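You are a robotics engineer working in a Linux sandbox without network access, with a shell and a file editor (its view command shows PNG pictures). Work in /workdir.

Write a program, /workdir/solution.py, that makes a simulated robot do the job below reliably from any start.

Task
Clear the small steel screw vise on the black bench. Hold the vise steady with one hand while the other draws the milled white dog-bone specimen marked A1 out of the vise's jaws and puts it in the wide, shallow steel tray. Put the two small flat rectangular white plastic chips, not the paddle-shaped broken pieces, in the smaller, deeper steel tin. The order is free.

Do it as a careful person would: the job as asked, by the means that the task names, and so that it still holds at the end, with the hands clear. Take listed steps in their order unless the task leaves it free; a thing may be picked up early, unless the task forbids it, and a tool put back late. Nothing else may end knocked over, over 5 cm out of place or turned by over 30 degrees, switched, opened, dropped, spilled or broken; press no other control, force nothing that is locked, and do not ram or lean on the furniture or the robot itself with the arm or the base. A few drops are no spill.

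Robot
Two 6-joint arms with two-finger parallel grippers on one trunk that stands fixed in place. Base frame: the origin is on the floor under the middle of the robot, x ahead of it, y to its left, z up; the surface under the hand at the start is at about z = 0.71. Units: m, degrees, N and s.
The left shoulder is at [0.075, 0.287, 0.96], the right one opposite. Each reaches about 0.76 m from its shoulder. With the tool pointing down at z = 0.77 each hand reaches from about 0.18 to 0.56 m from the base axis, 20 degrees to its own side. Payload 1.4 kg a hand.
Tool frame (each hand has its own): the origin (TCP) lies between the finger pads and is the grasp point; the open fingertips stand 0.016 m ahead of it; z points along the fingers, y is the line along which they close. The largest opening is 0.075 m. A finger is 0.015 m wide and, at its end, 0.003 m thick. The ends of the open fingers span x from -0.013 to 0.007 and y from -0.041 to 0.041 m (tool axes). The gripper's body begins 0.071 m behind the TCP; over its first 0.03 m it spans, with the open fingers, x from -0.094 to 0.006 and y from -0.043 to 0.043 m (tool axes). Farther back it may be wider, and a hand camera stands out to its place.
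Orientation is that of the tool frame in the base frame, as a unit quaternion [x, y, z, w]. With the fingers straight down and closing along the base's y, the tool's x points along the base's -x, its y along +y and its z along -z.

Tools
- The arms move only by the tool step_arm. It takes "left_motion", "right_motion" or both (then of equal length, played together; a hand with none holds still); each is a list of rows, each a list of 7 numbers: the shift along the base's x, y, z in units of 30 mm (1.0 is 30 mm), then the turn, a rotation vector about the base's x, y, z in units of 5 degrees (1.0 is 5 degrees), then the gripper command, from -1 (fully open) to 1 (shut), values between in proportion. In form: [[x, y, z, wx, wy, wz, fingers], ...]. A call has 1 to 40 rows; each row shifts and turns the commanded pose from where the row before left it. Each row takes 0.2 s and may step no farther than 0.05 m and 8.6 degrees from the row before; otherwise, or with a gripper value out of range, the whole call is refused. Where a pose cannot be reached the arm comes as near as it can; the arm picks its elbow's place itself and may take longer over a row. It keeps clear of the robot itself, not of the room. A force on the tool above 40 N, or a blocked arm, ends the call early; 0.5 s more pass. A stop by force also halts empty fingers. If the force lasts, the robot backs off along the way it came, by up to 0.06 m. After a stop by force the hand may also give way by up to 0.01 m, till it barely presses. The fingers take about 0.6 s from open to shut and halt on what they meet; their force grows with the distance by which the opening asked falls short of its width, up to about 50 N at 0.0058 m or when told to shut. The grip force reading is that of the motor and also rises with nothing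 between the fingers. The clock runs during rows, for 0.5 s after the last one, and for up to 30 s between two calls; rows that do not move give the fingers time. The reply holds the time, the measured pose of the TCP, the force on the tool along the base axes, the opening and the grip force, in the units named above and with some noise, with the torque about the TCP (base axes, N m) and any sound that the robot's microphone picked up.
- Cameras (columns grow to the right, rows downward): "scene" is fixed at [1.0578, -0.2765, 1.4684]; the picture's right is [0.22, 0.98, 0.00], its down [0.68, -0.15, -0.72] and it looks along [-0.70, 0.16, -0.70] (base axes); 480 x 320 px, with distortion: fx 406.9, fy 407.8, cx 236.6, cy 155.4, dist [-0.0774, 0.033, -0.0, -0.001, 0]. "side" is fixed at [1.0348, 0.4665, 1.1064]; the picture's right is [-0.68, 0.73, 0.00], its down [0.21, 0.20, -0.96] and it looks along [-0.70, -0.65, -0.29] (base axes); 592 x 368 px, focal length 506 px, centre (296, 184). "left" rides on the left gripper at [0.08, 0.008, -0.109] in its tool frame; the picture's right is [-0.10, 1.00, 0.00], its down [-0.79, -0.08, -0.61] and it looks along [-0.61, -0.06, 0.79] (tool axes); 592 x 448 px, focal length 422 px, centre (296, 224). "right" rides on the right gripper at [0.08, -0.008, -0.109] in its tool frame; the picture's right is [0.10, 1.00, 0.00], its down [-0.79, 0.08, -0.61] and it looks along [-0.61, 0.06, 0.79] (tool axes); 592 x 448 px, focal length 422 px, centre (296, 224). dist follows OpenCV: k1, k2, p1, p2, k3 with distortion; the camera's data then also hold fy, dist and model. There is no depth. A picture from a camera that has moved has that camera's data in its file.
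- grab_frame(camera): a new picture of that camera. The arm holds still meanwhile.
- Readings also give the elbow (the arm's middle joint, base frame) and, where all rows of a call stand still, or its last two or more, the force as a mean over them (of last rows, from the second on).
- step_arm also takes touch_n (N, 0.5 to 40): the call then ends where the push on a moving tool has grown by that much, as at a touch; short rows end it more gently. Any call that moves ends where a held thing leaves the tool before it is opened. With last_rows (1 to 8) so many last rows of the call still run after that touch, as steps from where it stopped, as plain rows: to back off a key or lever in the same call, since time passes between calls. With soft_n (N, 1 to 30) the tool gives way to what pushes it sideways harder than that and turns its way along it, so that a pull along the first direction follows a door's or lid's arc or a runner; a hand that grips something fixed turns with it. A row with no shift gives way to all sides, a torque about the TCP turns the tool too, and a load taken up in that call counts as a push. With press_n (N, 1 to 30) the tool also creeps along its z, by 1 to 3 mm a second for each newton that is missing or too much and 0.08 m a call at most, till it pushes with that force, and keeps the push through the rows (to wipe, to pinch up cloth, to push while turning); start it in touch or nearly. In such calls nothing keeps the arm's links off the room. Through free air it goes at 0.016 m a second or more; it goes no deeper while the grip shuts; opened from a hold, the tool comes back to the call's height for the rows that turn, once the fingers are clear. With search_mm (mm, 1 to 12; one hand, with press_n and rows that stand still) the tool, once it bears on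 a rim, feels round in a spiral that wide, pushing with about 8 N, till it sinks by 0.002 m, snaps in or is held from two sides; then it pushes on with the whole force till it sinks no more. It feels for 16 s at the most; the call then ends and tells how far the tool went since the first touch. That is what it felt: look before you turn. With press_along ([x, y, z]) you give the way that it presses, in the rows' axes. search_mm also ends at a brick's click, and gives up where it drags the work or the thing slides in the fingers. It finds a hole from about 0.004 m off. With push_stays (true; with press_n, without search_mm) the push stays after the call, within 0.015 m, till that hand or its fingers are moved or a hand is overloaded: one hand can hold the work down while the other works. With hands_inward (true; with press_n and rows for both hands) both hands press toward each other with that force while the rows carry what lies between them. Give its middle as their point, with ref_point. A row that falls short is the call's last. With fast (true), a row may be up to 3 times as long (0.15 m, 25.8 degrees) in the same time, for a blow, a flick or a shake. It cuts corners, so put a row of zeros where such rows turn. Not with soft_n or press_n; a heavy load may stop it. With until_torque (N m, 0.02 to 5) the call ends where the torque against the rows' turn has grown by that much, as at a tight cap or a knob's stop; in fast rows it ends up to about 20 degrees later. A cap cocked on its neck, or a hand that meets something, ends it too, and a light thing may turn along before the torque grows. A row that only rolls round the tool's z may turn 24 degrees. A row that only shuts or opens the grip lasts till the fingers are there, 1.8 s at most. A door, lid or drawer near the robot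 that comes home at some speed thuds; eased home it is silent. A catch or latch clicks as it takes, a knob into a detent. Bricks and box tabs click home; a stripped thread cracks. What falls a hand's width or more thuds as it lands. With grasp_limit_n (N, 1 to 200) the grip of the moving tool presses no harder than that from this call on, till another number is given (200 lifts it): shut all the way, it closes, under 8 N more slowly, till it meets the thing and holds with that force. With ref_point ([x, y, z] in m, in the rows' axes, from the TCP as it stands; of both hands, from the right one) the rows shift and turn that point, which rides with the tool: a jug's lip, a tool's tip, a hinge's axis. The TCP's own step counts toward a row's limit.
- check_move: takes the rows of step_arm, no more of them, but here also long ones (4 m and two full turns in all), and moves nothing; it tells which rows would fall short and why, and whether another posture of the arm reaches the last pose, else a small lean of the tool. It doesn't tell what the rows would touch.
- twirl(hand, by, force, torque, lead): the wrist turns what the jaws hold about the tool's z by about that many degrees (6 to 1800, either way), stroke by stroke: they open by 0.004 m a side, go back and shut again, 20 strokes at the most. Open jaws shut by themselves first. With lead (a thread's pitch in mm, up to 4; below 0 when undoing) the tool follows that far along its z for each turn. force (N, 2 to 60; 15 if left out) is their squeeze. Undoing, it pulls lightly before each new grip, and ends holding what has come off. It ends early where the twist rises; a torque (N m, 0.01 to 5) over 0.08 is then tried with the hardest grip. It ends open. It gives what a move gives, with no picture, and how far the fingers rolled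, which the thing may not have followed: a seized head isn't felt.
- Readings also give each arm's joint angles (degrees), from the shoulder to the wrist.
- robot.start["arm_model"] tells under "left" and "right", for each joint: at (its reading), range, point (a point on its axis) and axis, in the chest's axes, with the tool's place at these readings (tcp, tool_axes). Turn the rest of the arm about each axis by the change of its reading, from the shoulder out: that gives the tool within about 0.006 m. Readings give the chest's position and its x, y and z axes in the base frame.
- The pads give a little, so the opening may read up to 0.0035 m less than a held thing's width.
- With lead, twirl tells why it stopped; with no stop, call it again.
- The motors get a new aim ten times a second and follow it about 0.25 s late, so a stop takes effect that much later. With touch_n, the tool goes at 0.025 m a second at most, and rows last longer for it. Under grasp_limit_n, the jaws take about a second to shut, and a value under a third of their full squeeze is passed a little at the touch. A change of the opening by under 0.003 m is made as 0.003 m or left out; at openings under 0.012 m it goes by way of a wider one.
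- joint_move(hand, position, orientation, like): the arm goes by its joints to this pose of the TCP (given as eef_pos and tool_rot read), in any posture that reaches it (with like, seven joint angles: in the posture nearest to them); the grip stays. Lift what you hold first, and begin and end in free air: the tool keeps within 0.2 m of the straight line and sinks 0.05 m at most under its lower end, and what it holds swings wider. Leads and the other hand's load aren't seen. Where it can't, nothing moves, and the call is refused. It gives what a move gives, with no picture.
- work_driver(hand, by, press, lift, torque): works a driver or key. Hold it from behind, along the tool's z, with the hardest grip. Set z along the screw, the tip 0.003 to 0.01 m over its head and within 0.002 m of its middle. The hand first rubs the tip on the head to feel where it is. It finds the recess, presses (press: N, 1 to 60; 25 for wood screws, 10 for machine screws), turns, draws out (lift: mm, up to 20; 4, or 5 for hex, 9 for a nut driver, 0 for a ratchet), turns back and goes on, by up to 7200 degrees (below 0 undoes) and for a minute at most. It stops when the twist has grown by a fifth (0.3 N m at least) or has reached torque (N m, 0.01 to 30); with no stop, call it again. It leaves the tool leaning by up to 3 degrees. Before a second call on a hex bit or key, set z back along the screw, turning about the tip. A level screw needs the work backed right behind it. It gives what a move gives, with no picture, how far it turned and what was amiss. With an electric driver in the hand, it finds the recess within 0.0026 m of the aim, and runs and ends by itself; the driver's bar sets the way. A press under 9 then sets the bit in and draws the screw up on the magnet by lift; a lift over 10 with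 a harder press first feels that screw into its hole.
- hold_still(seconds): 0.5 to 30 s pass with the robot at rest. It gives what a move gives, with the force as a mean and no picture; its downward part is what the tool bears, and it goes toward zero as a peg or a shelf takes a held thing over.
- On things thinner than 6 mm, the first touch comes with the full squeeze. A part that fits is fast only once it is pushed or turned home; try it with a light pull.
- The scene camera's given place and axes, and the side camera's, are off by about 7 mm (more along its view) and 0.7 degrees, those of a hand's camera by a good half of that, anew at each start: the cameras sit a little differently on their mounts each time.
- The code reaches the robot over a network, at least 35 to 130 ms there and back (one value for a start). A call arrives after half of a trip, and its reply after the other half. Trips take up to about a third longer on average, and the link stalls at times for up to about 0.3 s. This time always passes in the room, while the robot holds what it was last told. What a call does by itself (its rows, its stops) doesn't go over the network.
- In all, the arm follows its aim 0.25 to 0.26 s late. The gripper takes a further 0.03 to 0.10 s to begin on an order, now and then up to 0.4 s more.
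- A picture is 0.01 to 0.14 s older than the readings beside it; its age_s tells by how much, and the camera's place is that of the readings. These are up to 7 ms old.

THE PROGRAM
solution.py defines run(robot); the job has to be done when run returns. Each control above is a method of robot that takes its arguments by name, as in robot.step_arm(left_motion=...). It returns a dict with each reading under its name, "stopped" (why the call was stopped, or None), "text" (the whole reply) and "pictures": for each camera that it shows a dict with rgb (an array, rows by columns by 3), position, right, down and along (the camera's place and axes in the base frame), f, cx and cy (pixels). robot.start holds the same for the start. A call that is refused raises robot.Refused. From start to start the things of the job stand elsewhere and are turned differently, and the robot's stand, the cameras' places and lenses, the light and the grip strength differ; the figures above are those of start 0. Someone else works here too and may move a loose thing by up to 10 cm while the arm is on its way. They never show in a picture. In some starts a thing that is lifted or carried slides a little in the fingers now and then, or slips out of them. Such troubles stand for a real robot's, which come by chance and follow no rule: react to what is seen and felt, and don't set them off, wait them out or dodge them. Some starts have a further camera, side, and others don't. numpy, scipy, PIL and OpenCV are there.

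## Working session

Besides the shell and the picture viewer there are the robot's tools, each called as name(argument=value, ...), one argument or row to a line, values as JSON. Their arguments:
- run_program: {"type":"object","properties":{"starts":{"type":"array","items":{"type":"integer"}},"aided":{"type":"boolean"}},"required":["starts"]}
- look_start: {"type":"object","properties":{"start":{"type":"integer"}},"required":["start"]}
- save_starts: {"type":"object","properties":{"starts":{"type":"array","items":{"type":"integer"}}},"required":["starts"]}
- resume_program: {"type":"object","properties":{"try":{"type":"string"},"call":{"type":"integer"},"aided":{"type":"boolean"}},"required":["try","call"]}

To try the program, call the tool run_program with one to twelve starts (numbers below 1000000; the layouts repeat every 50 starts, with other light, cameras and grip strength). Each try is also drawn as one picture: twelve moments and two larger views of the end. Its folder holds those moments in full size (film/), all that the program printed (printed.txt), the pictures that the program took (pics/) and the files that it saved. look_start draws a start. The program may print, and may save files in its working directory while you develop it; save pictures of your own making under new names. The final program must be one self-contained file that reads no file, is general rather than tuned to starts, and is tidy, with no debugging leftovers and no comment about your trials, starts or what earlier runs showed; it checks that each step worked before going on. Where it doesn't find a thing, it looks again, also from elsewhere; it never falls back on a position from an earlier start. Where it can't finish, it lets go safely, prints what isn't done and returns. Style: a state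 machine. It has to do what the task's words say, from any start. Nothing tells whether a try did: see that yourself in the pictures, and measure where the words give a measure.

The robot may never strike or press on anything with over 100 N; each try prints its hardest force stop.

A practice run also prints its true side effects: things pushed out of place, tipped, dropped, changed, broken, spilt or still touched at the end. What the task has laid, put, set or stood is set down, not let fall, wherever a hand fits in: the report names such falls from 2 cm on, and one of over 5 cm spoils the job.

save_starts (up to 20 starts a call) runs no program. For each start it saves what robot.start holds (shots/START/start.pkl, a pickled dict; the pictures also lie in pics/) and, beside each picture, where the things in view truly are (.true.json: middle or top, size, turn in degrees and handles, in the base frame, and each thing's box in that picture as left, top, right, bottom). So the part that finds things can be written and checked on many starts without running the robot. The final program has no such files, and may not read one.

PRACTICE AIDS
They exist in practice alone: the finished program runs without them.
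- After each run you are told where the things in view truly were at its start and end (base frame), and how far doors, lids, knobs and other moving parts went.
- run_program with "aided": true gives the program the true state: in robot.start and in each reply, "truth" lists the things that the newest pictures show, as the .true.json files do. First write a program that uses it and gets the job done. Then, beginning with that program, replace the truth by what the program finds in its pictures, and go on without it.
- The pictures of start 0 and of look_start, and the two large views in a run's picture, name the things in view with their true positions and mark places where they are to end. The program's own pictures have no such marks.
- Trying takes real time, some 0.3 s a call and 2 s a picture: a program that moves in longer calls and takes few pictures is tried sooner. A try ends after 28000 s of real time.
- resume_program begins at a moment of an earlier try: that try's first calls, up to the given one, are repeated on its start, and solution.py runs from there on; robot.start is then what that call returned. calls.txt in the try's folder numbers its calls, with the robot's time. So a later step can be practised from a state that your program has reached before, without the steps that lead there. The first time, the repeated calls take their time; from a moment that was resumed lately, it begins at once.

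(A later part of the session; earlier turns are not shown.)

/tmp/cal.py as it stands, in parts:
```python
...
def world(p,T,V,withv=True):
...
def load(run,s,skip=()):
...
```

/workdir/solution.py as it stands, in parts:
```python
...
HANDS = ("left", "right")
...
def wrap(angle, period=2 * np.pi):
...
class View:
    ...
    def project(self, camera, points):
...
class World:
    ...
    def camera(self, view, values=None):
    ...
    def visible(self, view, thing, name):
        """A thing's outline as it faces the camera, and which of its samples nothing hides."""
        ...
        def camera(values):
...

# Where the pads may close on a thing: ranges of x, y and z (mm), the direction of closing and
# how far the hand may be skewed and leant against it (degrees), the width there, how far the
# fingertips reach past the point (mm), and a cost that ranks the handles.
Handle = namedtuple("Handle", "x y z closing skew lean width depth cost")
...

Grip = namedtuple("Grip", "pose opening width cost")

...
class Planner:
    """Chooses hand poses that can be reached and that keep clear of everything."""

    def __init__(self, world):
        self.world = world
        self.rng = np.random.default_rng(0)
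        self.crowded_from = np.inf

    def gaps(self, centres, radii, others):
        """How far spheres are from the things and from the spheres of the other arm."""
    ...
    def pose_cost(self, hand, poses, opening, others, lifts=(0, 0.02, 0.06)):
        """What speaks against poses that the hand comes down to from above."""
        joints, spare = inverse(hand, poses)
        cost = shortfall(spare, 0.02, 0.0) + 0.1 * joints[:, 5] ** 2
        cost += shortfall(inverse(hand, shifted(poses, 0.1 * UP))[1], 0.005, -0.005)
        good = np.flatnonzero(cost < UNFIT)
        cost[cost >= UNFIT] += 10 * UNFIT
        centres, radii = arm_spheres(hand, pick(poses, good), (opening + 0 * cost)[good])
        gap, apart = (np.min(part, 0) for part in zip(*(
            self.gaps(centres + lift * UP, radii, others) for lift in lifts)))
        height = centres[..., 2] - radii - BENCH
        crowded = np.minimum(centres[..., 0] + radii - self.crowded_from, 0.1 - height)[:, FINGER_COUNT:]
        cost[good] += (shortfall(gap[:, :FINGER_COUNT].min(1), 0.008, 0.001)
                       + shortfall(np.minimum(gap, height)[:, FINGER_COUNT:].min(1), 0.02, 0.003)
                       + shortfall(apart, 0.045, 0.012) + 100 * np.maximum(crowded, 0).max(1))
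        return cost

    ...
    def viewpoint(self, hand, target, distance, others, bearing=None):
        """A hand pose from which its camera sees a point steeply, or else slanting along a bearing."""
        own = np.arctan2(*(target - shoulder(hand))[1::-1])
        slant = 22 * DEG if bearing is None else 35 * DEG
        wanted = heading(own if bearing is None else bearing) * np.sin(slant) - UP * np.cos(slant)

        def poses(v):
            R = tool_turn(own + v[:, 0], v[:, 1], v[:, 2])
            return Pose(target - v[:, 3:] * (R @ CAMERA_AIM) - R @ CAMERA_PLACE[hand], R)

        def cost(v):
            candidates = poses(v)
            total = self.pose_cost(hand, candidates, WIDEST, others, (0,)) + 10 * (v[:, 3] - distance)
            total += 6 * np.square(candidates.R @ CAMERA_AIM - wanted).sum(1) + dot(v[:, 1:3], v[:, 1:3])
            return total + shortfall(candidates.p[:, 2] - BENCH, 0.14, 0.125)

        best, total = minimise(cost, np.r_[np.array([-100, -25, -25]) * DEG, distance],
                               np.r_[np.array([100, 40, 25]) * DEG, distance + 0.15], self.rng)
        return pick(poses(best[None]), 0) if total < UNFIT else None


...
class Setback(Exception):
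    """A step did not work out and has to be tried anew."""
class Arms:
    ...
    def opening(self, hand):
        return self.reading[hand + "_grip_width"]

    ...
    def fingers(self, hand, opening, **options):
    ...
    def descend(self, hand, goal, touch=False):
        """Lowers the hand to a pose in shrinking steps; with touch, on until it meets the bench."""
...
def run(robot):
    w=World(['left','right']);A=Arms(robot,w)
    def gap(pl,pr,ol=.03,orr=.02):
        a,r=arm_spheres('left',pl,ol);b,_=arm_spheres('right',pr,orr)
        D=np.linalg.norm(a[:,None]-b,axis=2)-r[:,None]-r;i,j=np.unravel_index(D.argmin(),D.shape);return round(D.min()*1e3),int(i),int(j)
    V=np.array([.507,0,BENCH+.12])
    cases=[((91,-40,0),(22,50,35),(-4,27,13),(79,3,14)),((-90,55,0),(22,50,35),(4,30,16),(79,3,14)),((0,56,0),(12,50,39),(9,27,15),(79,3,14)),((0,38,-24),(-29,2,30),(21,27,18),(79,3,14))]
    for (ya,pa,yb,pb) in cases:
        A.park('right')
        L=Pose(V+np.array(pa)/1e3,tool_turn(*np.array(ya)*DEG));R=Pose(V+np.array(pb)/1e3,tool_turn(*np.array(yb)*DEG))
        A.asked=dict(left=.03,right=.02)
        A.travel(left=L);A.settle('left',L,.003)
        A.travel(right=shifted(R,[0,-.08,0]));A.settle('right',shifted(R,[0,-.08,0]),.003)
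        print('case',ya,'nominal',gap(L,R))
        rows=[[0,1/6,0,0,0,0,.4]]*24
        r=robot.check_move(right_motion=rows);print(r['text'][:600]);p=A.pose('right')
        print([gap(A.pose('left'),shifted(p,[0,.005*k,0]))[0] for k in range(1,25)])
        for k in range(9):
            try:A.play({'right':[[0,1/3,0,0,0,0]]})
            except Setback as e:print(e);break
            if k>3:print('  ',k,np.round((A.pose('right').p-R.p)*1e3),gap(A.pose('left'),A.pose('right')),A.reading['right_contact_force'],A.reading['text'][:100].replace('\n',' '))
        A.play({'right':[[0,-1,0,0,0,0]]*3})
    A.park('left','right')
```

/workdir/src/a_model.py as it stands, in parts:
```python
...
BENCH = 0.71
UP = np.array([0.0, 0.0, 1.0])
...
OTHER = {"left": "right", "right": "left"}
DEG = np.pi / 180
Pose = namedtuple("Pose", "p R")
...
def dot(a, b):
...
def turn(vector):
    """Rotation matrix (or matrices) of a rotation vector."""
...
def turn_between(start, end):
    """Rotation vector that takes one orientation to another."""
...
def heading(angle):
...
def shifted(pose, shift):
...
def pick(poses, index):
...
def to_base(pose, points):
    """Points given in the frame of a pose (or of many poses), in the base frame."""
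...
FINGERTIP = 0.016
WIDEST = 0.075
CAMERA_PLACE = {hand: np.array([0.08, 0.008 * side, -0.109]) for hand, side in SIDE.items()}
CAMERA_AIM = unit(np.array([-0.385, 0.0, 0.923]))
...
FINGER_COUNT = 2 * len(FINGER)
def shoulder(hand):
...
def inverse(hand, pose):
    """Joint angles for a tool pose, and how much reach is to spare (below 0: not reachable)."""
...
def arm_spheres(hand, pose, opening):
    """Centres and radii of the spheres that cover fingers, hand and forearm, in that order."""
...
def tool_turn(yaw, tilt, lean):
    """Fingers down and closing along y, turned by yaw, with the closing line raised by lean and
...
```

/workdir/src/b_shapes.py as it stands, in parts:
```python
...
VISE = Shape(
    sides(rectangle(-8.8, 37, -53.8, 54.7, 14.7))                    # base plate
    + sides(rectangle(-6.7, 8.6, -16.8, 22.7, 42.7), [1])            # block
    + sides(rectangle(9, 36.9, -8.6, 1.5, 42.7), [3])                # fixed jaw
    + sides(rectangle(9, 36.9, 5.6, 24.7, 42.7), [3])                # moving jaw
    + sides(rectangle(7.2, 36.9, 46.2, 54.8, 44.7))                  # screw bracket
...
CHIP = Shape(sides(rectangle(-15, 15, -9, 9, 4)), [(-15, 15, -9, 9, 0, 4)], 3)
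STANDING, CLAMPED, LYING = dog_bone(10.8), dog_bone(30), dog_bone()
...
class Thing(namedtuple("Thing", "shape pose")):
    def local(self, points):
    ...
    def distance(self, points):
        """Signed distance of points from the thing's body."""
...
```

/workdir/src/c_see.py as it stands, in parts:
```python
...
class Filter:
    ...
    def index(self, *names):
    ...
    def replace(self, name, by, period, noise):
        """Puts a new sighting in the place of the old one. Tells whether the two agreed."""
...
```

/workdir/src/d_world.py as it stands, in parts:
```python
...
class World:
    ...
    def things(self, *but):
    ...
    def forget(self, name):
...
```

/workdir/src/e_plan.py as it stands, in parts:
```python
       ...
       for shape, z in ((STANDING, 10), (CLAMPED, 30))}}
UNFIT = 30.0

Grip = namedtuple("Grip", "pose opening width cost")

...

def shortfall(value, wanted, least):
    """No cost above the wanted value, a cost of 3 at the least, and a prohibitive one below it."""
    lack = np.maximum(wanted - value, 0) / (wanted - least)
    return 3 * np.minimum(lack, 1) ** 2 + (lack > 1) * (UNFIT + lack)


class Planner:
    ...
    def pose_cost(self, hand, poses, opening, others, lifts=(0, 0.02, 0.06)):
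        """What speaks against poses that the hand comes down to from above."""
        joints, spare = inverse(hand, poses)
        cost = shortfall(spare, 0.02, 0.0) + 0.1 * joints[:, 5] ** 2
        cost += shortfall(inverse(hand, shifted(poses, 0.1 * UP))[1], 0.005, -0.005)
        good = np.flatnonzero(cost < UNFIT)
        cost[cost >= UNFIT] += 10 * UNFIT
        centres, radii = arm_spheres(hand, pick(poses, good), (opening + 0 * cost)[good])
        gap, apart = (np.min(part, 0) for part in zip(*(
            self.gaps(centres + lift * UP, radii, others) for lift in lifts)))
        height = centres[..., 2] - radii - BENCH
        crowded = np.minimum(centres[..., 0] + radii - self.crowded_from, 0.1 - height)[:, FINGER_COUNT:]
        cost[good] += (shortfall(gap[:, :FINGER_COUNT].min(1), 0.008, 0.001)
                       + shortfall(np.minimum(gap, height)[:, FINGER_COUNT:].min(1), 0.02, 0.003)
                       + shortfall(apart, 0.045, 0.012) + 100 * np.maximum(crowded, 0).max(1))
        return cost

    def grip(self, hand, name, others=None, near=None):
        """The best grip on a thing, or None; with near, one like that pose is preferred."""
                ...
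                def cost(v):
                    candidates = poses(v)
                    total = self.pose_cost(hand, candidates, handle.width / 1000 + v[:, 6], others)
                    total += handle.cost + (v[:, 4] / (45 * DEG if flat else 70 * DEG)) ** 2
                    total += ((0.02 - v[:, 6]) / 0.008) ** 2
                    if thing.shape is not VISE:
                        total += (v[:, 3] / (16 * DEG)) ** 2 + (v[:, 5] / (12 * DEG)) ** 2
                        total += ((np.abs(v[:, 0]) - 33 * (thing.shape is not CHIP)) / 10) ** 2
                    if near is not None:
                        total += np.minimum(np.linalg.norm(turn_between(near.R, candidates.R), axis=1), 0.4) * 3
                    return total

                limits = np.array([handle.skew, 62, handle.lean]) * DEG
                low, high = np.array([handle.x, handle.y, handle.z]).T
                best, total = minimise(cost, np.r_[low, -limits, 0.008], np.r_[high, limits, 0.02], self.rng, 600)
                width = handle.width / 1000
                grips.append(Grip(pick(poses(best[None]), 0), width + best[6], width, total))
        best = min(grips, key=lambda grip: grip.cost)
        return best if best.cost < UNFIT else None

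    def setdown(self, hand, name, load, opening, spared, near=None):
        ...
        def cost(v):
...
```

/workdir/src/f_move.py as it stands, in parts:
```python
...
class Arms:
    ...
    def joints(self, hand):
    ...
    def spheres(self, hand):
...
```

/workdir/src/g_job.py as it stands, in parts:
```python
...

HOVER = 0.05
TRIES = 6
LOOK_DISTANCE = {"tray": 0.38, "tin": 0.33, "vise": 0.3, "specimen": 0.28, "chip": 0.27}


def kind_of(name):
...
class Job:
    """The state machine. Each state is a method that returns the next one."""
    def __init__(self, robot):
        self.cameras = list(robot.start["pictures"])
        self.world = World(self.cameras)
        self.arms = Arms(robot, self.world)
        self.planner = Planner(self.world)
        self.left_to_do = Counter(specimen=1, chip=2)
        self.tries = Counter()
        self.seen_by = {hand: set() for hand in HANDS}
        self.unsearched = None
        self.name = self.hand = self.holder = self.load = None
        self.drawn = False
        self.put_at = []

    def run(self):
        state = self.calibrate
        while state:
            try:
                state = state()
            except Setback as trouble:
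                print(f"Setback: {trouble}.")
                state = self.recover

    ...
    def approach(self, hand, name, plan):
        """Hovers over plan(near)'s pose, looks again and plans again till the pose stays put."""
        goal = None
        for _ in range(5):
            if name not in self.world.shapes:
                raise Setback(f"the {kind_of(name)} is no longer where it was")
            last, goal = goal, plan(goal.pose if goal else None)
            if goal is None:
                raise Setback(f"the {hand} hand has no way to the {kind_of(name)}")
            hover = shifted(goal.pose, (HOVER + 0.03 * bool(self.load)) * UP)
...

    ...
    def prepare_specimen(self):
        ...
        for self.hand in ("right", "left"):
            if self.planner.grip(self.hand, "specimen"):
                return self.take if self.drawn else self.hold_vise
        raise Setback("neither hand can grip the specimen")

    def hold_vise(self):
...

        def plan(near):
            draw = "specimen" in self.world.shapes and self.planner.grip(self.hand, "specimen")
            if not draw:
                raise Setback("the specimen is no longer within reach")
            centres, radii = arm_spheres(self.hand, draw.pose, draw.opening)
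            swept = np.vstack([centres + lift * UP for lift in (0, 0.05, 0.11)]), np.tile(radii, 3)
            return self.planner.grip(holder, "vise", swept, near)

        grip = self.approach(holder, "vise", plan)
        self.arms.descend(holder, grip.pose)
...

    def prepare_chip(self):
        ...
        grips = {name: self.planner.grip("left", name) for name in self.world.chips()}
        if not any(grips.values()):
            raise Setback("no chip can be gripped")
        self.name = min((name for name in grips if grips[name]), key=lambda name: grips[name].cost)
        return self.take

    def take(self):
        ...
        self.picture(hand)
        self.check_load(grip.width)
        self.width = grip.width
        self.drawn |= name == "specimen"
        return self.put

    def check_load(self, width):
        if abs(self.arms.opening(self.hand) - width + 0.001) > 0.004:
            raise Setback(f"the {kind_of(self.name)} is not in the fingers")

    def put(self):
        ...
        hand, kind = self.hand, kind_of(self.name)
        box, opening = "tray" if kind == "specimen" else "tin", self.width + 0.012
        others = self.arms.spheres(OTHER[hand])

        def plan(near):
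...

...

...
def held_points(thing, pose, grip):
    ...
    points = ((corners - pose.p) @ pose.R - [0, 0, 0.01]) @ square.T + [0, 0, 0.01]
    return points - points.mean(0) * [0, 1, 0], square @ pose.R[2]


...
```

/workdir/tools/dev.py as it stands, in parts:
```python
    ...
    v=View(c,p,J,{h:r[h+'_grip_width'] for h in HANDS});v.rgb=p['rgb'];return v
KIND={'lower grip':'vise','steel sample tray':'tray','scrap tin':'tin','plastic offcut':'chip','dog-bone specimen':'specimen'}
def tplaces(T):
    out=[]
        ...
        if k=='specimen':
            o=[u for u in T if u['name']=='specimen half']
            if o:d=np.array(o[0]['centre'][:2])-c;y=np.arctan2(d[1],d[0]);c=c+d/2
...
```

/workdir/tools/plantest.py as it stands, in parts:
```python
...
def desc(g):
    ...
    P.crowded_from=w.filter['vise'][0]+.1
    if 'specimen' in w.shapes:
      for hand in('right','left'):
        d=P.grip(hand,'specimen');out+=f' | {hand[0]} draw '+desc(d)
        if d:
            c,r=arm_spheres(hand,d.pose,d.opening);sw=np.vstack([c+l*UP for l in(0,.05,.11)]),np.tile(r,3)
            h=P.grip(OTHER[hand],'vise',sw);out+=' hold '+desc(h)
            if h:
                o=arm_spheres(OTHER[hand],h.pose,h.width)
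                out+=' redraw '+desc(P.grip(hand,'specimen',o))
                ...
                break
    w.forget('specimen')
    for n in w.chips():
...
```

```bash
cd /workdir && python3 - <<'E'
import re
p='src/e_plan.py';s=open(p).read()
s=s.replace('''def shortfall(value, wanted, least):
    """No cost above the wanted value, a cost of 3 at the least, and a prohibitive one below it."""
    lack = np.maximum(wanted - value, 0) / (wanted - least)
    return 3 * np.minimum(lack, 1) ** 2 + (lack > 1) * (UNFIT + lack)
''','''def shortfall(value, wanted, least, forfeit=10 * UNFIT):
    """No cost above the wanted value, a cost of 3 at the least, and a forfeit below that."""
    lack = np.maximum(wanted - value, 0) / (wanted - least)
    return 3 * lack ** 2 + (lack > 1) * forfeit
''')
s=s.replace('''        cost = shortfall(spare, 0.02, 0.0) + 0.1 * joints[:, 5] ** 2
        cost += shortfall(inverse(hand, shifted(poses, 0.1 * UP))[1], 0.005, -0.005)
        good = np.flatnonzero(cost < UNFIT)
        cost[cost >= UNFIT] += 10 * UNFIT
''','''        cost = shortfall(spare, 0.025, 0.005) + 0.1 * joints[:, 5] ** 2
        cost += shortfall(inverse(hand, shifted(poses, HOVER * UP))[1], 0.015, 0.005)
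        good = np.flatnonzero(cost < UNFIT)
        cost[cost >= UNFIT] += 100 * UNFIT
''')
s=s.replace("shortfall(apart, 0.045, 0.012)","shortfall(apart, 0.045, 0.012, UNFIT)")
s=s.replace('UNFIT = 30.0\n','UNFIT = 30.0\nHOVER = 0.05\n')
s=s.replace('''        best = min(grips, key=lambda grip: grip.cost)
        return best if best.cost < UNFIT else None
''','''        return min(grips, key=lambda grip: grip.cost)

    def pair(self, hand, near=None):
        """A grip on the specimen for one hand and one on the vise for the other, each making
        room for the other in turn."""
        holder, draw = OTHER[hand], self.grip(hand, "specimen")
        for _ in range(2):
            centres, radii = arm_spheres(hand, draw.pose, draw.opening)
            swept = np.vstack([centres + lift * UP for lift in (0, 0.04, 0.09)]), np.tile(radii, 3)
            hold = self.grip(holder, "vise", swept, near)
            draw = self.grip(hand, "specimen", arm_spheres(holder, hold.pose, hold.opening))
        return draw, hold
''')
s=s.replace("(v[:, 5] / (12 * DEG))","(v[:, 5] / (16 * DEG))")
open(p,'w').write(s)
p='src/g_job.py';s=open(p).read();s=s.replace('HOVER = 0.05\n','');open(p,'w').write(s)
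p='tools/plantest.py';s=open(p).read()
a=s.index("    if 'specimen' in w.shapes:");b=s.index("    w.forget('specimen')")
s=s[:a]+'''    for hand in('right','left'):
        d,h=P.pair(hand);a,r=arm_spheres(hand,d.pose,d.opening);o=arm_spheres(OTHER[hand],h.pose,h.opening)
        ap=min((np.linalg.norm(a[:,None]+l*UP-o[0],axis=2)-r-r[:,None]).min() for l in(0,.04,.09))
        out+=f' | {hand[0]} '+desc(d)+f' sp{inverse(hand,d.pose)[1]*1e3:.0f} hold '+desc(h)+f' ap{ap*1e3:.0f}'
        if d.cost<UNFIT:break
    print(out,round(time.time()-t0,1),flush=True);continue
'''+s[b:]
open(p,'w').write(s)
E
export OMP_NUM_THREADS=1 OPENBLAS_NUM_THREADS=1; (python3 tools/plantest.py 0 1 2 3 15 25 > /tmp/p1 2>&1 & python3 tools/plantest.py 17 28 23 24 27 20 > /tmp/p2 2>&1; wait); cat /tmp/p1 /tmp/p2
```

```text
0 V[ 0.557 -0.053] | r c4.3 w2 y-4 l14 t34 sp22 hold c6.8 w46 y88 l-3 t-27 ap12 5.4
1 V[ 0.507 -0.003] | r c6.3 w2 y-9 l19 t23 sp21 hold c2.1 w46 y88 l3 t-26 ap15 7.4
2 V[ 0.557 -0.003] | r c3.9 w2 y9 l13 t40 sp24 hold c1.6 w30 y91 l-3 t-30 ap1 6.5
3 V[0.557 0.047] | r c6.2 w2 y13 l18 t46 sp19 hold c1.2 w30 y92 l-2 t-24 ap-3 6.4
15 V[ 0.507 -0.003] | r c11.3 w2 y23 l16 t45 sp22 hold c0.6 w30 y-89 l3 t35 ap28 6.8
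25 V[ 0.557 -0.053] | r c3.1 w2 y6 l15 t36 sp31 hold c2.6 w30 y-88 l1 t53 ap20 5.3
17 V[ 0.507 -0.053] | r c2.9 w2 y3 l12 t36 sp76 hold c2.3 w30 y-88 l-0 t53 ap16 5.3
28 V[0.507 0.047] | r c6.0 w2 y3 l18 t33 sp23 hold c2.0 w30 y92 l-3 t-21 ap-1 6.4
23 V[0.607 0.047] | r c627.0 w2 y22 l20 t57 sp5 hold c4.7 w26 y-2 l-33 t34 ap16 | l c41.2 w2 y-11 l-10 t47 sp14 hold c3.3 w26 y0 l26 t32 ap-2 4.9
24 V[ 0.607 -0.053] | r c7.4 w2 y14 l17 t47 sp15 hold c5.3 w9 y2 l-3 t54 ap20 2.4
27 V[ 0.557 -0.003] | r c6.5 w2 y9 l20 t39 sp23 hold c3.5 w30 y91 l-3 t-20 ap-7 5.2
20 V[ 0.557 -0.053] | r c3.5 w2 y0 l14 t34 sp22 hold c4.5 w9 y2 l-3 t54 ap5 4.7
```

```bash
cd /workdir && cat > src/e_plan.py <<'E'
# ----------------------------------------------------------------------------------- planning

def handle(x, y, z, closing, skew, lean, width, depth, cost):
    """Where the pads may close on a thing: ranges of x, y and z (mm), the direction of closing and
    how far the hand may be skewed and leant against it (degrees), the width there, how far the
    fingertips reach past the point (mm), and a cost that ranks the handles."""
    return [np.array([x, y, z, (-skew, skew), (-62, 62), (-lean, lean), (8, 20)]
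                     + [(value, value) for value in (closing + flip, width, depth, cost)], float)
            for flip in (0, 180)]


HANDLES = {
    VISE: handle((22, 22), (50.5, 50.5), (31, 38), 0, 3, 4, 30, 8, 0.0)         # bracket's sides
    + handle((12, 32), (50.5, 50.5), (37, 40), 90, 5, 12, 8.6, 4, 0.6)          # bracket's faces
    + handle((21, 21), (-30, -30), (33, 37), 0, 90, 4, 24.6, 7, 0.1)            # post
    + handle((-30, -20), (2.5, 2.5), (30, 30), 90, 3, 40, 26, 6, 0.1)           # stem
    + handle((14, 14), (-49, 50), (10, 12), 0, 3, 4, 46, 4, 0.6),               # base plate
    CHIP: handle((-9, 9), (0, 0), (0, 0), 90, 22, 0, 18, 0, 0.0)
    + handle((0, 0), (-2, 2), (0, 0), 0, 14, 0, 30, 0, 0.3),
    LYING: handle((-45, -28), (0, 0), (0, 0), 90, 22, 0, 20, 0, 0.0)
    + handle((28, 45), (0, 0), (0, 0), 90, 22, 0, 20, 0, 0.0),
    **{shape: handle((-47, -27), (0, 0), (z + 2, z + 6), 90, 28, 22, 2, 6, 0.0)
       + handle((27, 47), (0, 0), (z + 2, z + 6), 90, 28, 22, 2, 6, 0.0)
       for shape, z in ((STANDING, 10), (CLAMPED, 30))}}
UNFIT = 30.0
HOVER = 0.05


class Grip(namedtuple("Grip", "pose opening width cost")):
    def first(self):
        return Grip(pick(self.pose, 0), self.opening[0], self.width[0], self.cost[0])


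def evolve(cost, samples, rng, rounds=10):
    """Random search in the unit cube that narrows down on its best samples; gives them, best first."""
    costs = cost(samples)
    for spread in np.geomspace(0.15, 0.015, rounds):
        best = np.argsort(costs)[:24]
        children = np.repeat(samples[best], 10, 0)
        children += spread * rng.normal(size=children.shape) * (rng.random(children.shape) < 0.6)
        children = np.clip(children, 0, 0.999)
        samples, costs = np.vstack([samples[best], children]), np.r_[costs[best], cost(children)]
    return samples[np.argsort(costs)]


def shortfall(value, wanted, least):
    """No cost above the wanted value, a cost of 3 at the least, and a prohibitive one below it."""
    lack = np.maximum(wanted - value, 0) / (wanted - least)
    return 3 * np.minimum(lack, 1) ** 2 + (lack > 1) * (UNFIT + lack)


def closeness(spheres, others):
    """The cost of an arm's nearness to the other arm, which it also passes on its way up."""
    a, b = (np.float32(centres - BENCH * UP) for centres, _ in (spheres, others))
    squares = dot(a, a)[..., None] + dot(b, b)[..., None, :] - 2 * a @ np.swapaxes(b, -1, -2)
    below = b[..., None, :, 2] - a[..., 2:]
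    squares += (below - np.clip(below, 0, 0.1)) ** 2 - below ** 2
    apart = np.sqrt(np.maximum(squares, 0)) - np.float32(spheres[1][:, None] + others[1])
    return shortfall(apart.min((-1, -2)), 0.045, 0.012)


def unlike(poses, near):
    """The cost of departing from an earlier choice."""
    if near is None:
        return 0
    return 3 * np.minimum(np.linalg.norm(turn_between(near.R, poses.R), axis=-1), 0.4)


class Planner:
    """Chooses hand poses that can be reached and that keep clear of everything."""

    def __init__(self, world):
        self.world = world
        self.rng = np.random.default_rng(0)
        self.crowded_from = np.inf

    def gaps(self, centres, radii):
        """How far spheres are from the things."""
        gap = np.full(centres.shape[:-1], 0.05)
        low = centres[..., 2] - radii < BENCH + 0.075
        for thing in self.world.things():
            near = low & (np.abs(centres - thing.pose.p).max(-1) < thing.shape.radius + 0.07)
            gap[near] = np.minimum(gap[near], thing.distance(centres[near]) - (radii + 0 * gap)[near])
        return gap

    def pose_cost(self, hand, poses, opening, others=None):
        """What speaks against poses that the hand comes down to from above."""
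        joints, spare = inverse(hand, poses)
        spare = np.minimum(spare, inverse(hand, shifted(poses, HOVER * UP))[1])
        cost = shortfall(spare, 0.025, 0.005) + 0.1 * joints[:, 5] ** 2
        good = np.flatnonzero(cost < UNFIT)
        cost[cost >= UNFIT] += 10 * UNFIT
        centres, radii = arm_spheres(hand, pick(poses, good), (opening + 0 * cost)[good])
        gap = np.min([self.gaps(centres + lift * UP, radii) for lift in (0, 0.015, 0.035)], 0)
        height = centres[..., 2] - radii - BENCH
        crowded = np.minimum(centres[..., 0] + radii - self.crowded_from, 0.1 - height)
        cost[good] += (shortfall(gap[:, :FINGER_COUNT].min(1), 0.008, 0.001)
                       + shortfall(np.minimum(gap, height)[:, FINGER_COUNT:].min(1), 0.02, 0.003)
                       + 100 * np.maximum(crowded[:, FINGER_COUNT:], 0).max(1))
        if others is not None:
            cost[good] += closeness((centres, radii), others)
        return cost

    def grips(self, hand, name, samples, others=None, near=None):
        """The grips on a thing that samples of the unit cube stand for."""
        thing = self.world.thing(name)
        flat = thing.shape in (CHIP, LYING)
        table = np.array(HANDLES[thing.shape])
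        low, high = np.moveaxis(table[(samples[:, 0] * len(table)).astype(int)], -1, 0)
        values = low + (high - low) * np.pad(samples[:, 1:], ((0, 0), (0, 4)))
        x, y, z, skew, tilt, lean, play, closing, width, depth, rank = values.T
        R = thing.pose.R @ tool_turn((closing - 90 + skew) * DEG, tilt * DEG, lean * DEG)
        pad = np.c_[np.clip(tilt / 5, -4, 4) * flat, 0 * depth, 1000 * FINGERTIP - depth] / 1000
        poses = Pose(to_base(thing.pose, values[:, :3] / 1000) - (R @ pad[..., None])[..., 0], R)
        opening = (width + play) / 1000
        cost = self.pose_cost(hand, poses, opening, others) + rank + unlike(poses, near)
        cost += (tilt / (45 if flat else 70)) ** 2 + ((20 - play) / 8) ** 2
        if thing.shape is not VISE:
            cost += (skew / 16) ** 2 + (lean / 16) ** 2
            cost += ((np.abs(x) - 33 * (thing.shape is not CHIP)) / 10) ** 2
        return Grip(poses, opening, width / 1000, cost)

    def grip(self, hand, name, others=None, near=None):
        """The best grip on a thing; with near, one like that pose is preferred."""
        def grips(samples):
            return self.grips(hand, name, samples, others, near)

        return grips(evolve(lambda v: grips(v).cost, self.rng.random((3000, 8)), self.rng)[:1]).first()

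    def hold(self, hand, near=None):
        """A grip on the vise, chosen together with the other hand's grip on the specimen."""
        def holds(v):
            return self.grips(hand, "vise", v, near=near)

        def draws(v):
            return self.grips(OTHER[hand], "specimen", v)

        def cost(v):
            hold, draw = holds(v[:, :8]), draws(v[:, 8:])
            return hold.cost + draw.cost + closeness(arm_spheres(OTHER[hand], draw.pose, draw.opening),
                                                     arm_spheres(hand, hold.pose, hold.opening))

        halves = []
        for grips in (holds, draws):
            samples = self.rng.random((8000, 8))
            costs = grips(samples).cost
            fit = np.argsort(costs)[:max(30, (costs < UNFIT).sum())]
            halves.append(samples[self.rng.choice(fit, 3000)])
        samples = np.hstack(halves)
        kinds = (samples[:, 0] * len(HANDLES[VISE])).astype(int)
        best = np.vstack([evolve(cost, samples[kinds == kind], self.rng, 3)[:24] for kind in set(kinds)])
        best = evolve(cost, best, self.rng, 14)[:1]
        return holds(best[:, :8])._replace(cost=cost(best)).first()

    def search(self, cost, poses, low, high):
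        """The best of the poses that parameters within bounds stand for, and its cost."""
        def values(samples):
            return low + (high - low) * samples

        best = values(evolve(lambda v: cost(values(v)), self.rng.random((3000, len(low))), self.rng)[:1])
        return pick(poses(best), 0), cost(best)[0]

    def setdown(self, hand, name, load, others, spared, near=None):
        """A hand pose that sets the load down inside a container, away from the spared points."""
        box, opening = self.world.thing(name), load.width + 0.012
        inner = (box.shape.box_middle + box.shape.box_half).max(0)[:2] - 0.007
        tips = np.array([(x, y * opening / 2, FINGERTIP) for x in (-0.006, 0.006) for y in (-1, 1)])

        def poses(v):
            R = tool_turn(v[:, 2], v[:, 3], v[:, 4])
            p = to_base(box.pose, v[:, :3] * [1, 1, 0]) - R @ load.points.mean(0)
            p[:, 2] = BENCH + 0.004 - (np.vstack([load.points, tips]) @ R[:, 2].T).min(0)
            return Pose(p, R)

        def cost(v):
            candidates = poses(v)
            placed = to_base(candidates, load.points)
            total = self.pose_cost(hand, candidates, opening, others) + unlike(candidates, near)
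            total += shortfall((inner - np.abs(box.local(placed)[..., :2])).min((1, 2)), 0.02, 0.004)
            total += shortfall(BENCH - placed[..., 2].mean(1), -0.012, -0.026)
            total += 6 * (1 - candidates.R[:, 2] @ load.up) + 0.3 * dot(v[:, :2], v[:, :2] / inner ** 2)
            for point in spared:
                total += 30 * np.maximum(0.035 - np.linalg.norm((placed.mean(1) - point)[:, :2], axis=1), 0)
            return total

        limits = np.r_[inner, np.pi, 62 * DEG, 30 * DEG]
        pose, total = self.search(cost, poses, -limits, limits)
        return Grip(pose, opening, load.width, total)

    def viewpoint(self, hand, target, distance, others, bearing=None):
        """A hand pose from which its camera sees a point steeply, or else slanting along a bearing."""
        own = np.arctan2(*(target - shoulder(hand))[1::-1])
        slant = 22 * DEG if bearing is None else 35 * DEG
        wanted = heading(own if bearing is None else bearing) * np.sin(slant) - UP * np.cos(slant)

        def poses(v):
            R = tool_turn(own + v[:, 0], v[:, 1], v[:, 2])
            return Pose(target - v[:, 3:] * (R @ CAMERA_AIM) - R @ CAMERA_PLACE[hand], R)

        def cost(v):
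            candidates = poses(v)
            total = self.pose_cost(hand, candidates, WIDEST, others) + 10 * (v[:, 3] - distance)
            total += 6 * np.square(candidates.R @ CAMERA_AIM - wanted).sum(1) + dot(v[:, 1:3], v[:, 1:3])
            return total + shortfall(candidates.p[:, 2] - BENCH, 0.14, 0.125)

        pose, total = self.search(cost, poses, np.r_[np.array([-100, -25, -25]) * DEG, distance],
                                  np.r_[np.array([100, 40, 25]) * DEG, distance + 0.15])
        return pose if total < UNFIT else None


E
python3 - <<'E'
p='/workdir/tools/plantest.py';s=open(p).read()
s=s.replace("d,h=P.pair(hand);a,r=arm_spheres(hand,d.pose,d.opening);o=arm_spheres(OTHER[hand],h.pose,h.opening)","h=P.hold(OTHER[hand]);o=arm_spheres(OTHER[hand],h.pose,h.opening);d=P.grip(hand,'specimen',o);a,r=arm_spheres(hand,d.pose,d.opening)")
open(p,'w').write(s)
E
export OMP_NUM_THREADS=1 OPENBLAS_NUM_THREADS=1; (python3 tools/plantest.py 0 1 2 3 15 25 > /tmp/p1 2>&1 & python3 tools/plantest.py 17 28 23 24 27 20 > /tmp/p2 2>&1; wait); cat /tmp/p1 /tmp/p2
```

```text
0 V[ 0.557 -0.053] | r c2.9 w2 y3 l15 t34 sp24 hold c5.9 w30 y88 l-4 t-37 ap23 3.0
1 V[ 0.507 -0.003] | r c1.8 w2 y-2 l10 t32 sp33 hold c2.6 w30 y89 l-2 t-43 ap25 4.1
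2 V[ 0.557 -0.003] | r c3.1 w2 y4 l16 t39 sp24 hold c3.8 w30 y90 l-4 t-40 ap25 3.6
3 V[0.557 0.047] | r c4.3 w2 y10 l13 t46 sp18 hold c5.3 w30 y91 l-3 t-41 ap25 3.7
15 V[ 0.507 -0.003] | r c2.6 w2 y6 l12 t34 sp44 hold c6.5 w9 y-3 l-9 t56 ap23 3.7
25 V[ 0.557 -0.053] | r c2.6 w2 y4 l15 t34 sp26 hold c3.8 w30 y-87 l1 t55 ap23 3.7
17 V[ 0.507 -0.053] | r c2.8 w2 y3 l14 t34 sp70 hold c3.9 w30 y-89 l1 t56 ap22 3.7
28 V[0.507 0.047] | r c2.3 w2 y3 l15 t34 sp24 hold c2.9 w30 y93 l-3 t-41 ap27 3.8
23 V[0.607 0.047] | r c43.8 w2 y14 l22 t55 sp5 hold c49.7 w9 y4 l-11 t55 ap27 | l c6.5 w2 y-25 l-9 t49 sp14 hold c7.6 w26 y1 l23 t47 ap20 4.8
24 V[ 0.607 -0.053] | r c8.2 w2 y21 l14 t48 sp17 hold c9.4 w26 y-3 l-24 t44 ap15 2.5
27 V[ 0.557 -0.003] | r c3.3 w2 y5 l14 t40 sp24 hold c6.8 w30 y-93 l3 t60 ap21 3.6
20 V[ 0.557 -0.053] | r c2.6 w2 y5 l15 t34 sp25 hold c6.5 w9 y-3 l-9 t56 ap25 3.1
```

```bash
cd /workdir && python3 - <<'E'
p='src/g_job.py';s=open(p).read()
s=s.replace('''TRIES = 6
''','''TRIES = 6
Load = namedtuple("Load", "points up width")
''')
s=s.replace('''            if goal is None:
                raise Setback(f"the {hand} hand has no way''','''            if goal.cost >= UNFIT:
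                raise Setback(f"the {hand} hand has no way''')
s=s.replace('''            if self.planner.grip(self.hand, "specimen"):
''','''            if self.planner.grip(self.hand, "specimen").cost < UNFIT:
''')
a=s.index('        def plan(near):\n            draw =');b=s.index('        grip = self.approach(holder, "vise", plan)')
s=s[:a]+'''        def plan(near):
            if "specimen" not in self.world.shapes:
                raise Setback("the specimen is no longer where it was")
            return self.planner.hold(holder, near)

'''+s[b:]
s=s.replace('''        if not any(grips.values()):
            raise Setback("no chip can be gripped")
        self.name = min((name for name in grips if grips[name]), key=lambda name: grips[name].cost)
''','''        self.name = min(grips, key=lambda name: grips[name].cost)
''')
s=s.replace('''        self.check_load(grip.width)
        self.width = grip.width
''','''        self.check_load()
''')
s=s.replace('''    def check_load(self, width):
        if abs(self.arms.opening(self.hand) - width + 0.001) > 0.004:''','''    def check_load(self):
        if abs(self.arms.opening(self.hand) - self.load.width + 0.001) > 0.004:''')
a=s.index('        box, opening = "tray"');b=s.index('        self.load = None\n        self.left_to_do')
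s=s[:a]+'''        box = "tray" if kind == "specimen" else "tin"
        others = self.arms.spheres(OTHER[hand])
        goal = self.approach(hand, box, lambda near: self.planner.setdown(
            hand, box, self.load, others, self.put_at, near))
        self.arms.descend(hand, goal.pose)
        self.check_load()
        self.arms.fingers(hand, goal.opening)
        self.put_at.append(to_base(self.arms.pose(hand), self.load.points).mean(0))
'''+s[b:]
s=s.replace("    return points - points.mean(0) * [0, 1, 0], square @ pose.R[2]","    return Load(points - points.mean(0) * [0, 1, 0], square @ pose.R[2], grip.width)")
open(p,'w').write(s)
E
cat > tools/rec.py <<'E'


# ---- dev recorder
import pickle,time,traceback,functools
np.set_printoptions(precision=3,suppress=True,linewidth=220)
_F=open('dev.txt','w');_LOG=[];_IM=[];_S={'clock':0,'n':0}
def _p(*a):print(*a,file=_F,flush=True)
_KIND={'lower grip':'vise','steel sample tray':'tray','scrap tin':'tin','plastic offcut':'chip','dog-bone specimen':'specimen'}
def _tp(T):
    out=[]
    for t in T or []:
        k=_KIND.get(t['name'])
        if not k:continue
        c=np.array(t['centre'][:2]);y=t['yaw']*DEG
        if k=='vise':y+=np.pi/2
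        if k=='specimen':
            o=[u for u in T if u['name']=='specimen half']
            if o:d=np.array(o[0]['centre'][:2])-c;y=np.arctan2(d[1],d[0]);c=c+d/2
            else:y=y+np.pi/2 if t['tilt']>45 else y+np.pi;c=c+.025*heading(np.array(y))[:2]
        out.append((k,np.r_[c,y]))
    return out
def _d(P):
    a=Rotation.from_matrix(P.R@np.diag([-1.,1,-1])).as_euler('ZXY')/DEG
    return '(%.0f %.0f %.1f y%.0f l%.0f t%.0f)'%(P.p[0]*1e3,P.p[1]*1e3,(P.p[2]-BENCH)*1e3,a[0],a[1],-a[2])
class _Rec:
    def __init__(s,robot):s.robot=robot;s.start=robot.start;s.Refused=robot.Refused;s.r=robot.start
    def step_arm(s,**k):
        r=s.r=s.robot.step_arm(**k);_S['n']+=1;_S['clock']=r['clock'];A=_S['job'].arms;old=A.reading;A.reading=r
        for h in HANDS:
            if h+'_motion' in k:
                m=np.array(k[h+'_motion']);_p('      #%d %.0fs %s n%d d%s -> %s w%.1f g%.0f F%s'%(_S['n'],r['clock'],h[0],len(m),np.round(m[:,:3].sum(0)*30,1),_d(A.pose(h)),r[h+'_grip_width']*1e3,r[h+'_gripper_force'],np.round(r[h+'_contact_force'])),r['stopped'] or '',r.get('sound') or '')
        A.reading=old
        return r
    def grab_frame(s,camera):
        r=s.robot.grab_frame(camera=camera);_S['n']+=1;_S['pic']=r['pictures'][camera];_S['truth']=r.get('truth')
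        _LOG.append(({k:v for k,v in s.r.items() if k not in('pictures','truth','arm_model')},camera,r['pictures'][camera],r.get('truth'),_S['n']));return r
    def __getattr__(s,n):return getattr(s.robot,n)
def _wrap(cls,name,after):
    f=getattr(cls,name)
    @functools.wraps(f)
    def g(self,*a,**k):
        t=time.time();r=f(self,*a,**k);after(self,r,a,time.time()-t);return r
    setattr(cls,name,g)
def _obs(w,seen,a,t):
    v=a[0];TP=_tp(_S['truth']);out=''
    for n in w.shapes:
        e=[(w.filter[n]-p) for k,p in TP if k==kind_of(n)];tag=n+{LYING:'L',CLAMPED:'C'}.get(w.shapes[n],'')
        if n in seen:
            out+=' '+tag+'[%.0f %.0f %.0f]'%(*w.filter[n][:2]*1e3,w.filter[n][2]/DEG)
            if e:e=min(e,key=lambda e:np.hypot(*e[:2]));out+='e(%.0f %.0f %.0f)'%(e[0]*1e3,e[1]*1e3,wrap(e[2],w.shapes[n].period)/DEG)
        else:out+=' -'+tag
    _p('   PIC %d #%d %s%s  %.1fs'%(len(_LOG)-1,_S['n'],v.name,out,t))
    im=np.ascontiguousarray(_S['pic']['rgb'][...,::-1]).copy();cam=w.camera(v)
    for n in w.shapes:
        th=w.thing(n);o,sh=w.visible(v,th,n)
        for u in v.project(cam,to_base(th.pose,o[0]))[sh]:cv2.circle(im,(int(u[0]*8),int(u[1]*8)),7,(0,220,0) if n in seen else (0,0,255),-1,cv2.LINE_AA,3)
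    cv2.putText(im,'%d %s #%d'%(len(_LOG)-1,v.name,_S['n']),(4,22),0,.8,(0,255,255),2);cv2.imwrite('o%02d.jpg'%(len(_LOG)-1),im)
_wrap(World,'observe',_obs)
_wrap(World,'calibrate',lambda w,r,a,t:_p('   CAL',a[0].name,r,w.filter[a[0].name][:3]*1e3))
for _n in('grip','hold','setdown'):
    _wrap(Planner,_n,lambda P,g,a,t,n=_n:_p('   PLAN',n,a[0],a[1] if n!='hold' else '',_d(g.pose),'w%.0f o%.0f c%.1f sp%.0f %.1fs'%(g.width*1e3,g.opening*1e3,g.cost,inverse(a[0],g.pose)[1]*1e3,t)))
def _state(n):
    f=getattr(Job,n)
    @functools.wraps(f)
    def g(self):
        _p('STATE',n,self.name,self.hand,'#%d'%_S['n'])
        try:return f(self)
        except Setback as e:_p('SETBACK',e);raise
    setattr(Job,n,g)
for _n in 'calibrate choose prepare_specimen hold_vise prepare_chip take put put_back put_aside let_go recover finish drag inspect'.split():
    if hasattr(Job,_n):_state(_n)
def run(robot):
    job=_S['job']=Job(_Rec(robot))
    try:job.run()
    except Exception:_p(traceback.format_exc());print('CRASH',traceback.format_exc()[-300:])
    finally:pickle.dump(_LOG,open('log.pkl','wb'))
E
cat > tools/build.sh <<'E'
#!/bin/bash
cd /workdir; cat src/[a-g]_*.py > solution.py; if [ "$1" = dev ]; then cat tools/rec.py >> solution.py; fi; python3 -m py_compile solution.py && rm -rf __pycache__
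E
chmod +x tools/build.sh; tools/build.sh dev
```

```text
(no output)
```

run_program(
  starts=[2],
  aided=true,
)

```text
start 2: the program ran to its end; ended at 240 s after 183 calls; force stops 0; side effects: none; picture: runs/009_start2/film.png
truly, at the start (base frame, m): lower grip middle [0.557, -0.003, 0.732], turned -90.0 degrees; dog-bone specimen middle [0.644, -0.001, 0.721], turned -94.0 degrees; steel sample tray middle [0.457, -0.261, 0.727], turned -130.0 degrees; plastic offcut middle [0.463, -0.009, 0.712], turned -76.0 degrees; scrap tin middle [0.538, 0.317, 0.735], turned -16.0 degrees; plastic offcut middle [0.591, 0.116, 0.712], turned 19.0 degrees; lower grip jaw middle [0.58, 0.012, 0.739], slid to 0.002 (shut 0.0, open 0.006); lower grip clamp screw middle [0.579, 0.077, 0.74], turned to 480.0 degrees (shut 0.0, open 1320.0); medium lab beaker middle [0.71, -0.14, 0.757], turned -80.0 degrees; first strip end middle [0.67, -0.046, 0.711], turned to 0.0 degrees (shut 0.0, open 90.0); aluminium strip middle [0.67, 0.004, 0.711], turned -90.0 degrees; marker pen middle [0.671, -0.353, 0.719], turned -176.0 degrees; second strip end middle [0.701, -0.031, 0.711], turned to 0.0 degrees (shut 0.0, open 90.0); specimen half middle [0.694, -0.005, 0.722], turned -94.0 degrees; green buffer plunger middle [0.68, 0.137, 0.764], slid to -0.0 (shut 0.0, open 0.019)
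truly, at the end (base frame, m): lower grip middle [0.557, -0.003, 0.732], turned -90.0 degrees; dog-bone specimen middle [0.446, -0.253, 0.724], turned -80.0 degrees; steel sample tray middle [0.457, -0.261, 0.727], turned -130.0 degrees; plastic offcut middle [0.518, 0.324, 0.718], turned -117.0 degrees; scrap tin middle [0.538, 0.317, 0.735], turned -16.0 degrees; plastic offcut middle [0.535, 0.312, 0.716], turned -24.0 degrees; small hex key middle [0.452, 0.784, 0.712], turned -95.0 degrees
truly, parts that move: lower grip jaw slides from 0 (shut) to 6 (open) mm: 2 at the start, 2 to 2 on the way, 2 at the end; lower grip clamp screw turns from 0 (shut) to 1320 (open) degrees: 480 at the start, 480 to 480 on the way, 480 at the end; first strip end turns from 0 (shut) to 90 (open) degrees: 0 at the start, 0 to 0 on the way, 0 at the end; second strip end turns from 0 (shut) to 90 (open) degrees: 0 at the start, 0 to 0 on the way, 0 at the end; green buffer plunger slides from 0 (shut) to 19 (open) mm: -0 at the start, -0 to -0 on the way, -0 at the end; small spanner jaw slides from 0 (shut) to 12 (open) mm: -0 at the start, -0 to -0 on the way, -0 at the end; third strip end turns from 0 (shut) to 90 (open) degrees: 0 at the start, 0 to 0 on the way, 0 at the end; red buffer plunger slides from 0 (shut) to 19 (open) mm: -0 at the start, -0 to -0 on the way, -0 at the end
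Setback: a move was stopped: stopped in row 7 (left hand): the held thing left the tool; the commanded pose is now the measured one.
Setback: a move was stopped: stopped in row 2 (left hand): the held thing left the tool; the commanded pose is now the measured one.
```

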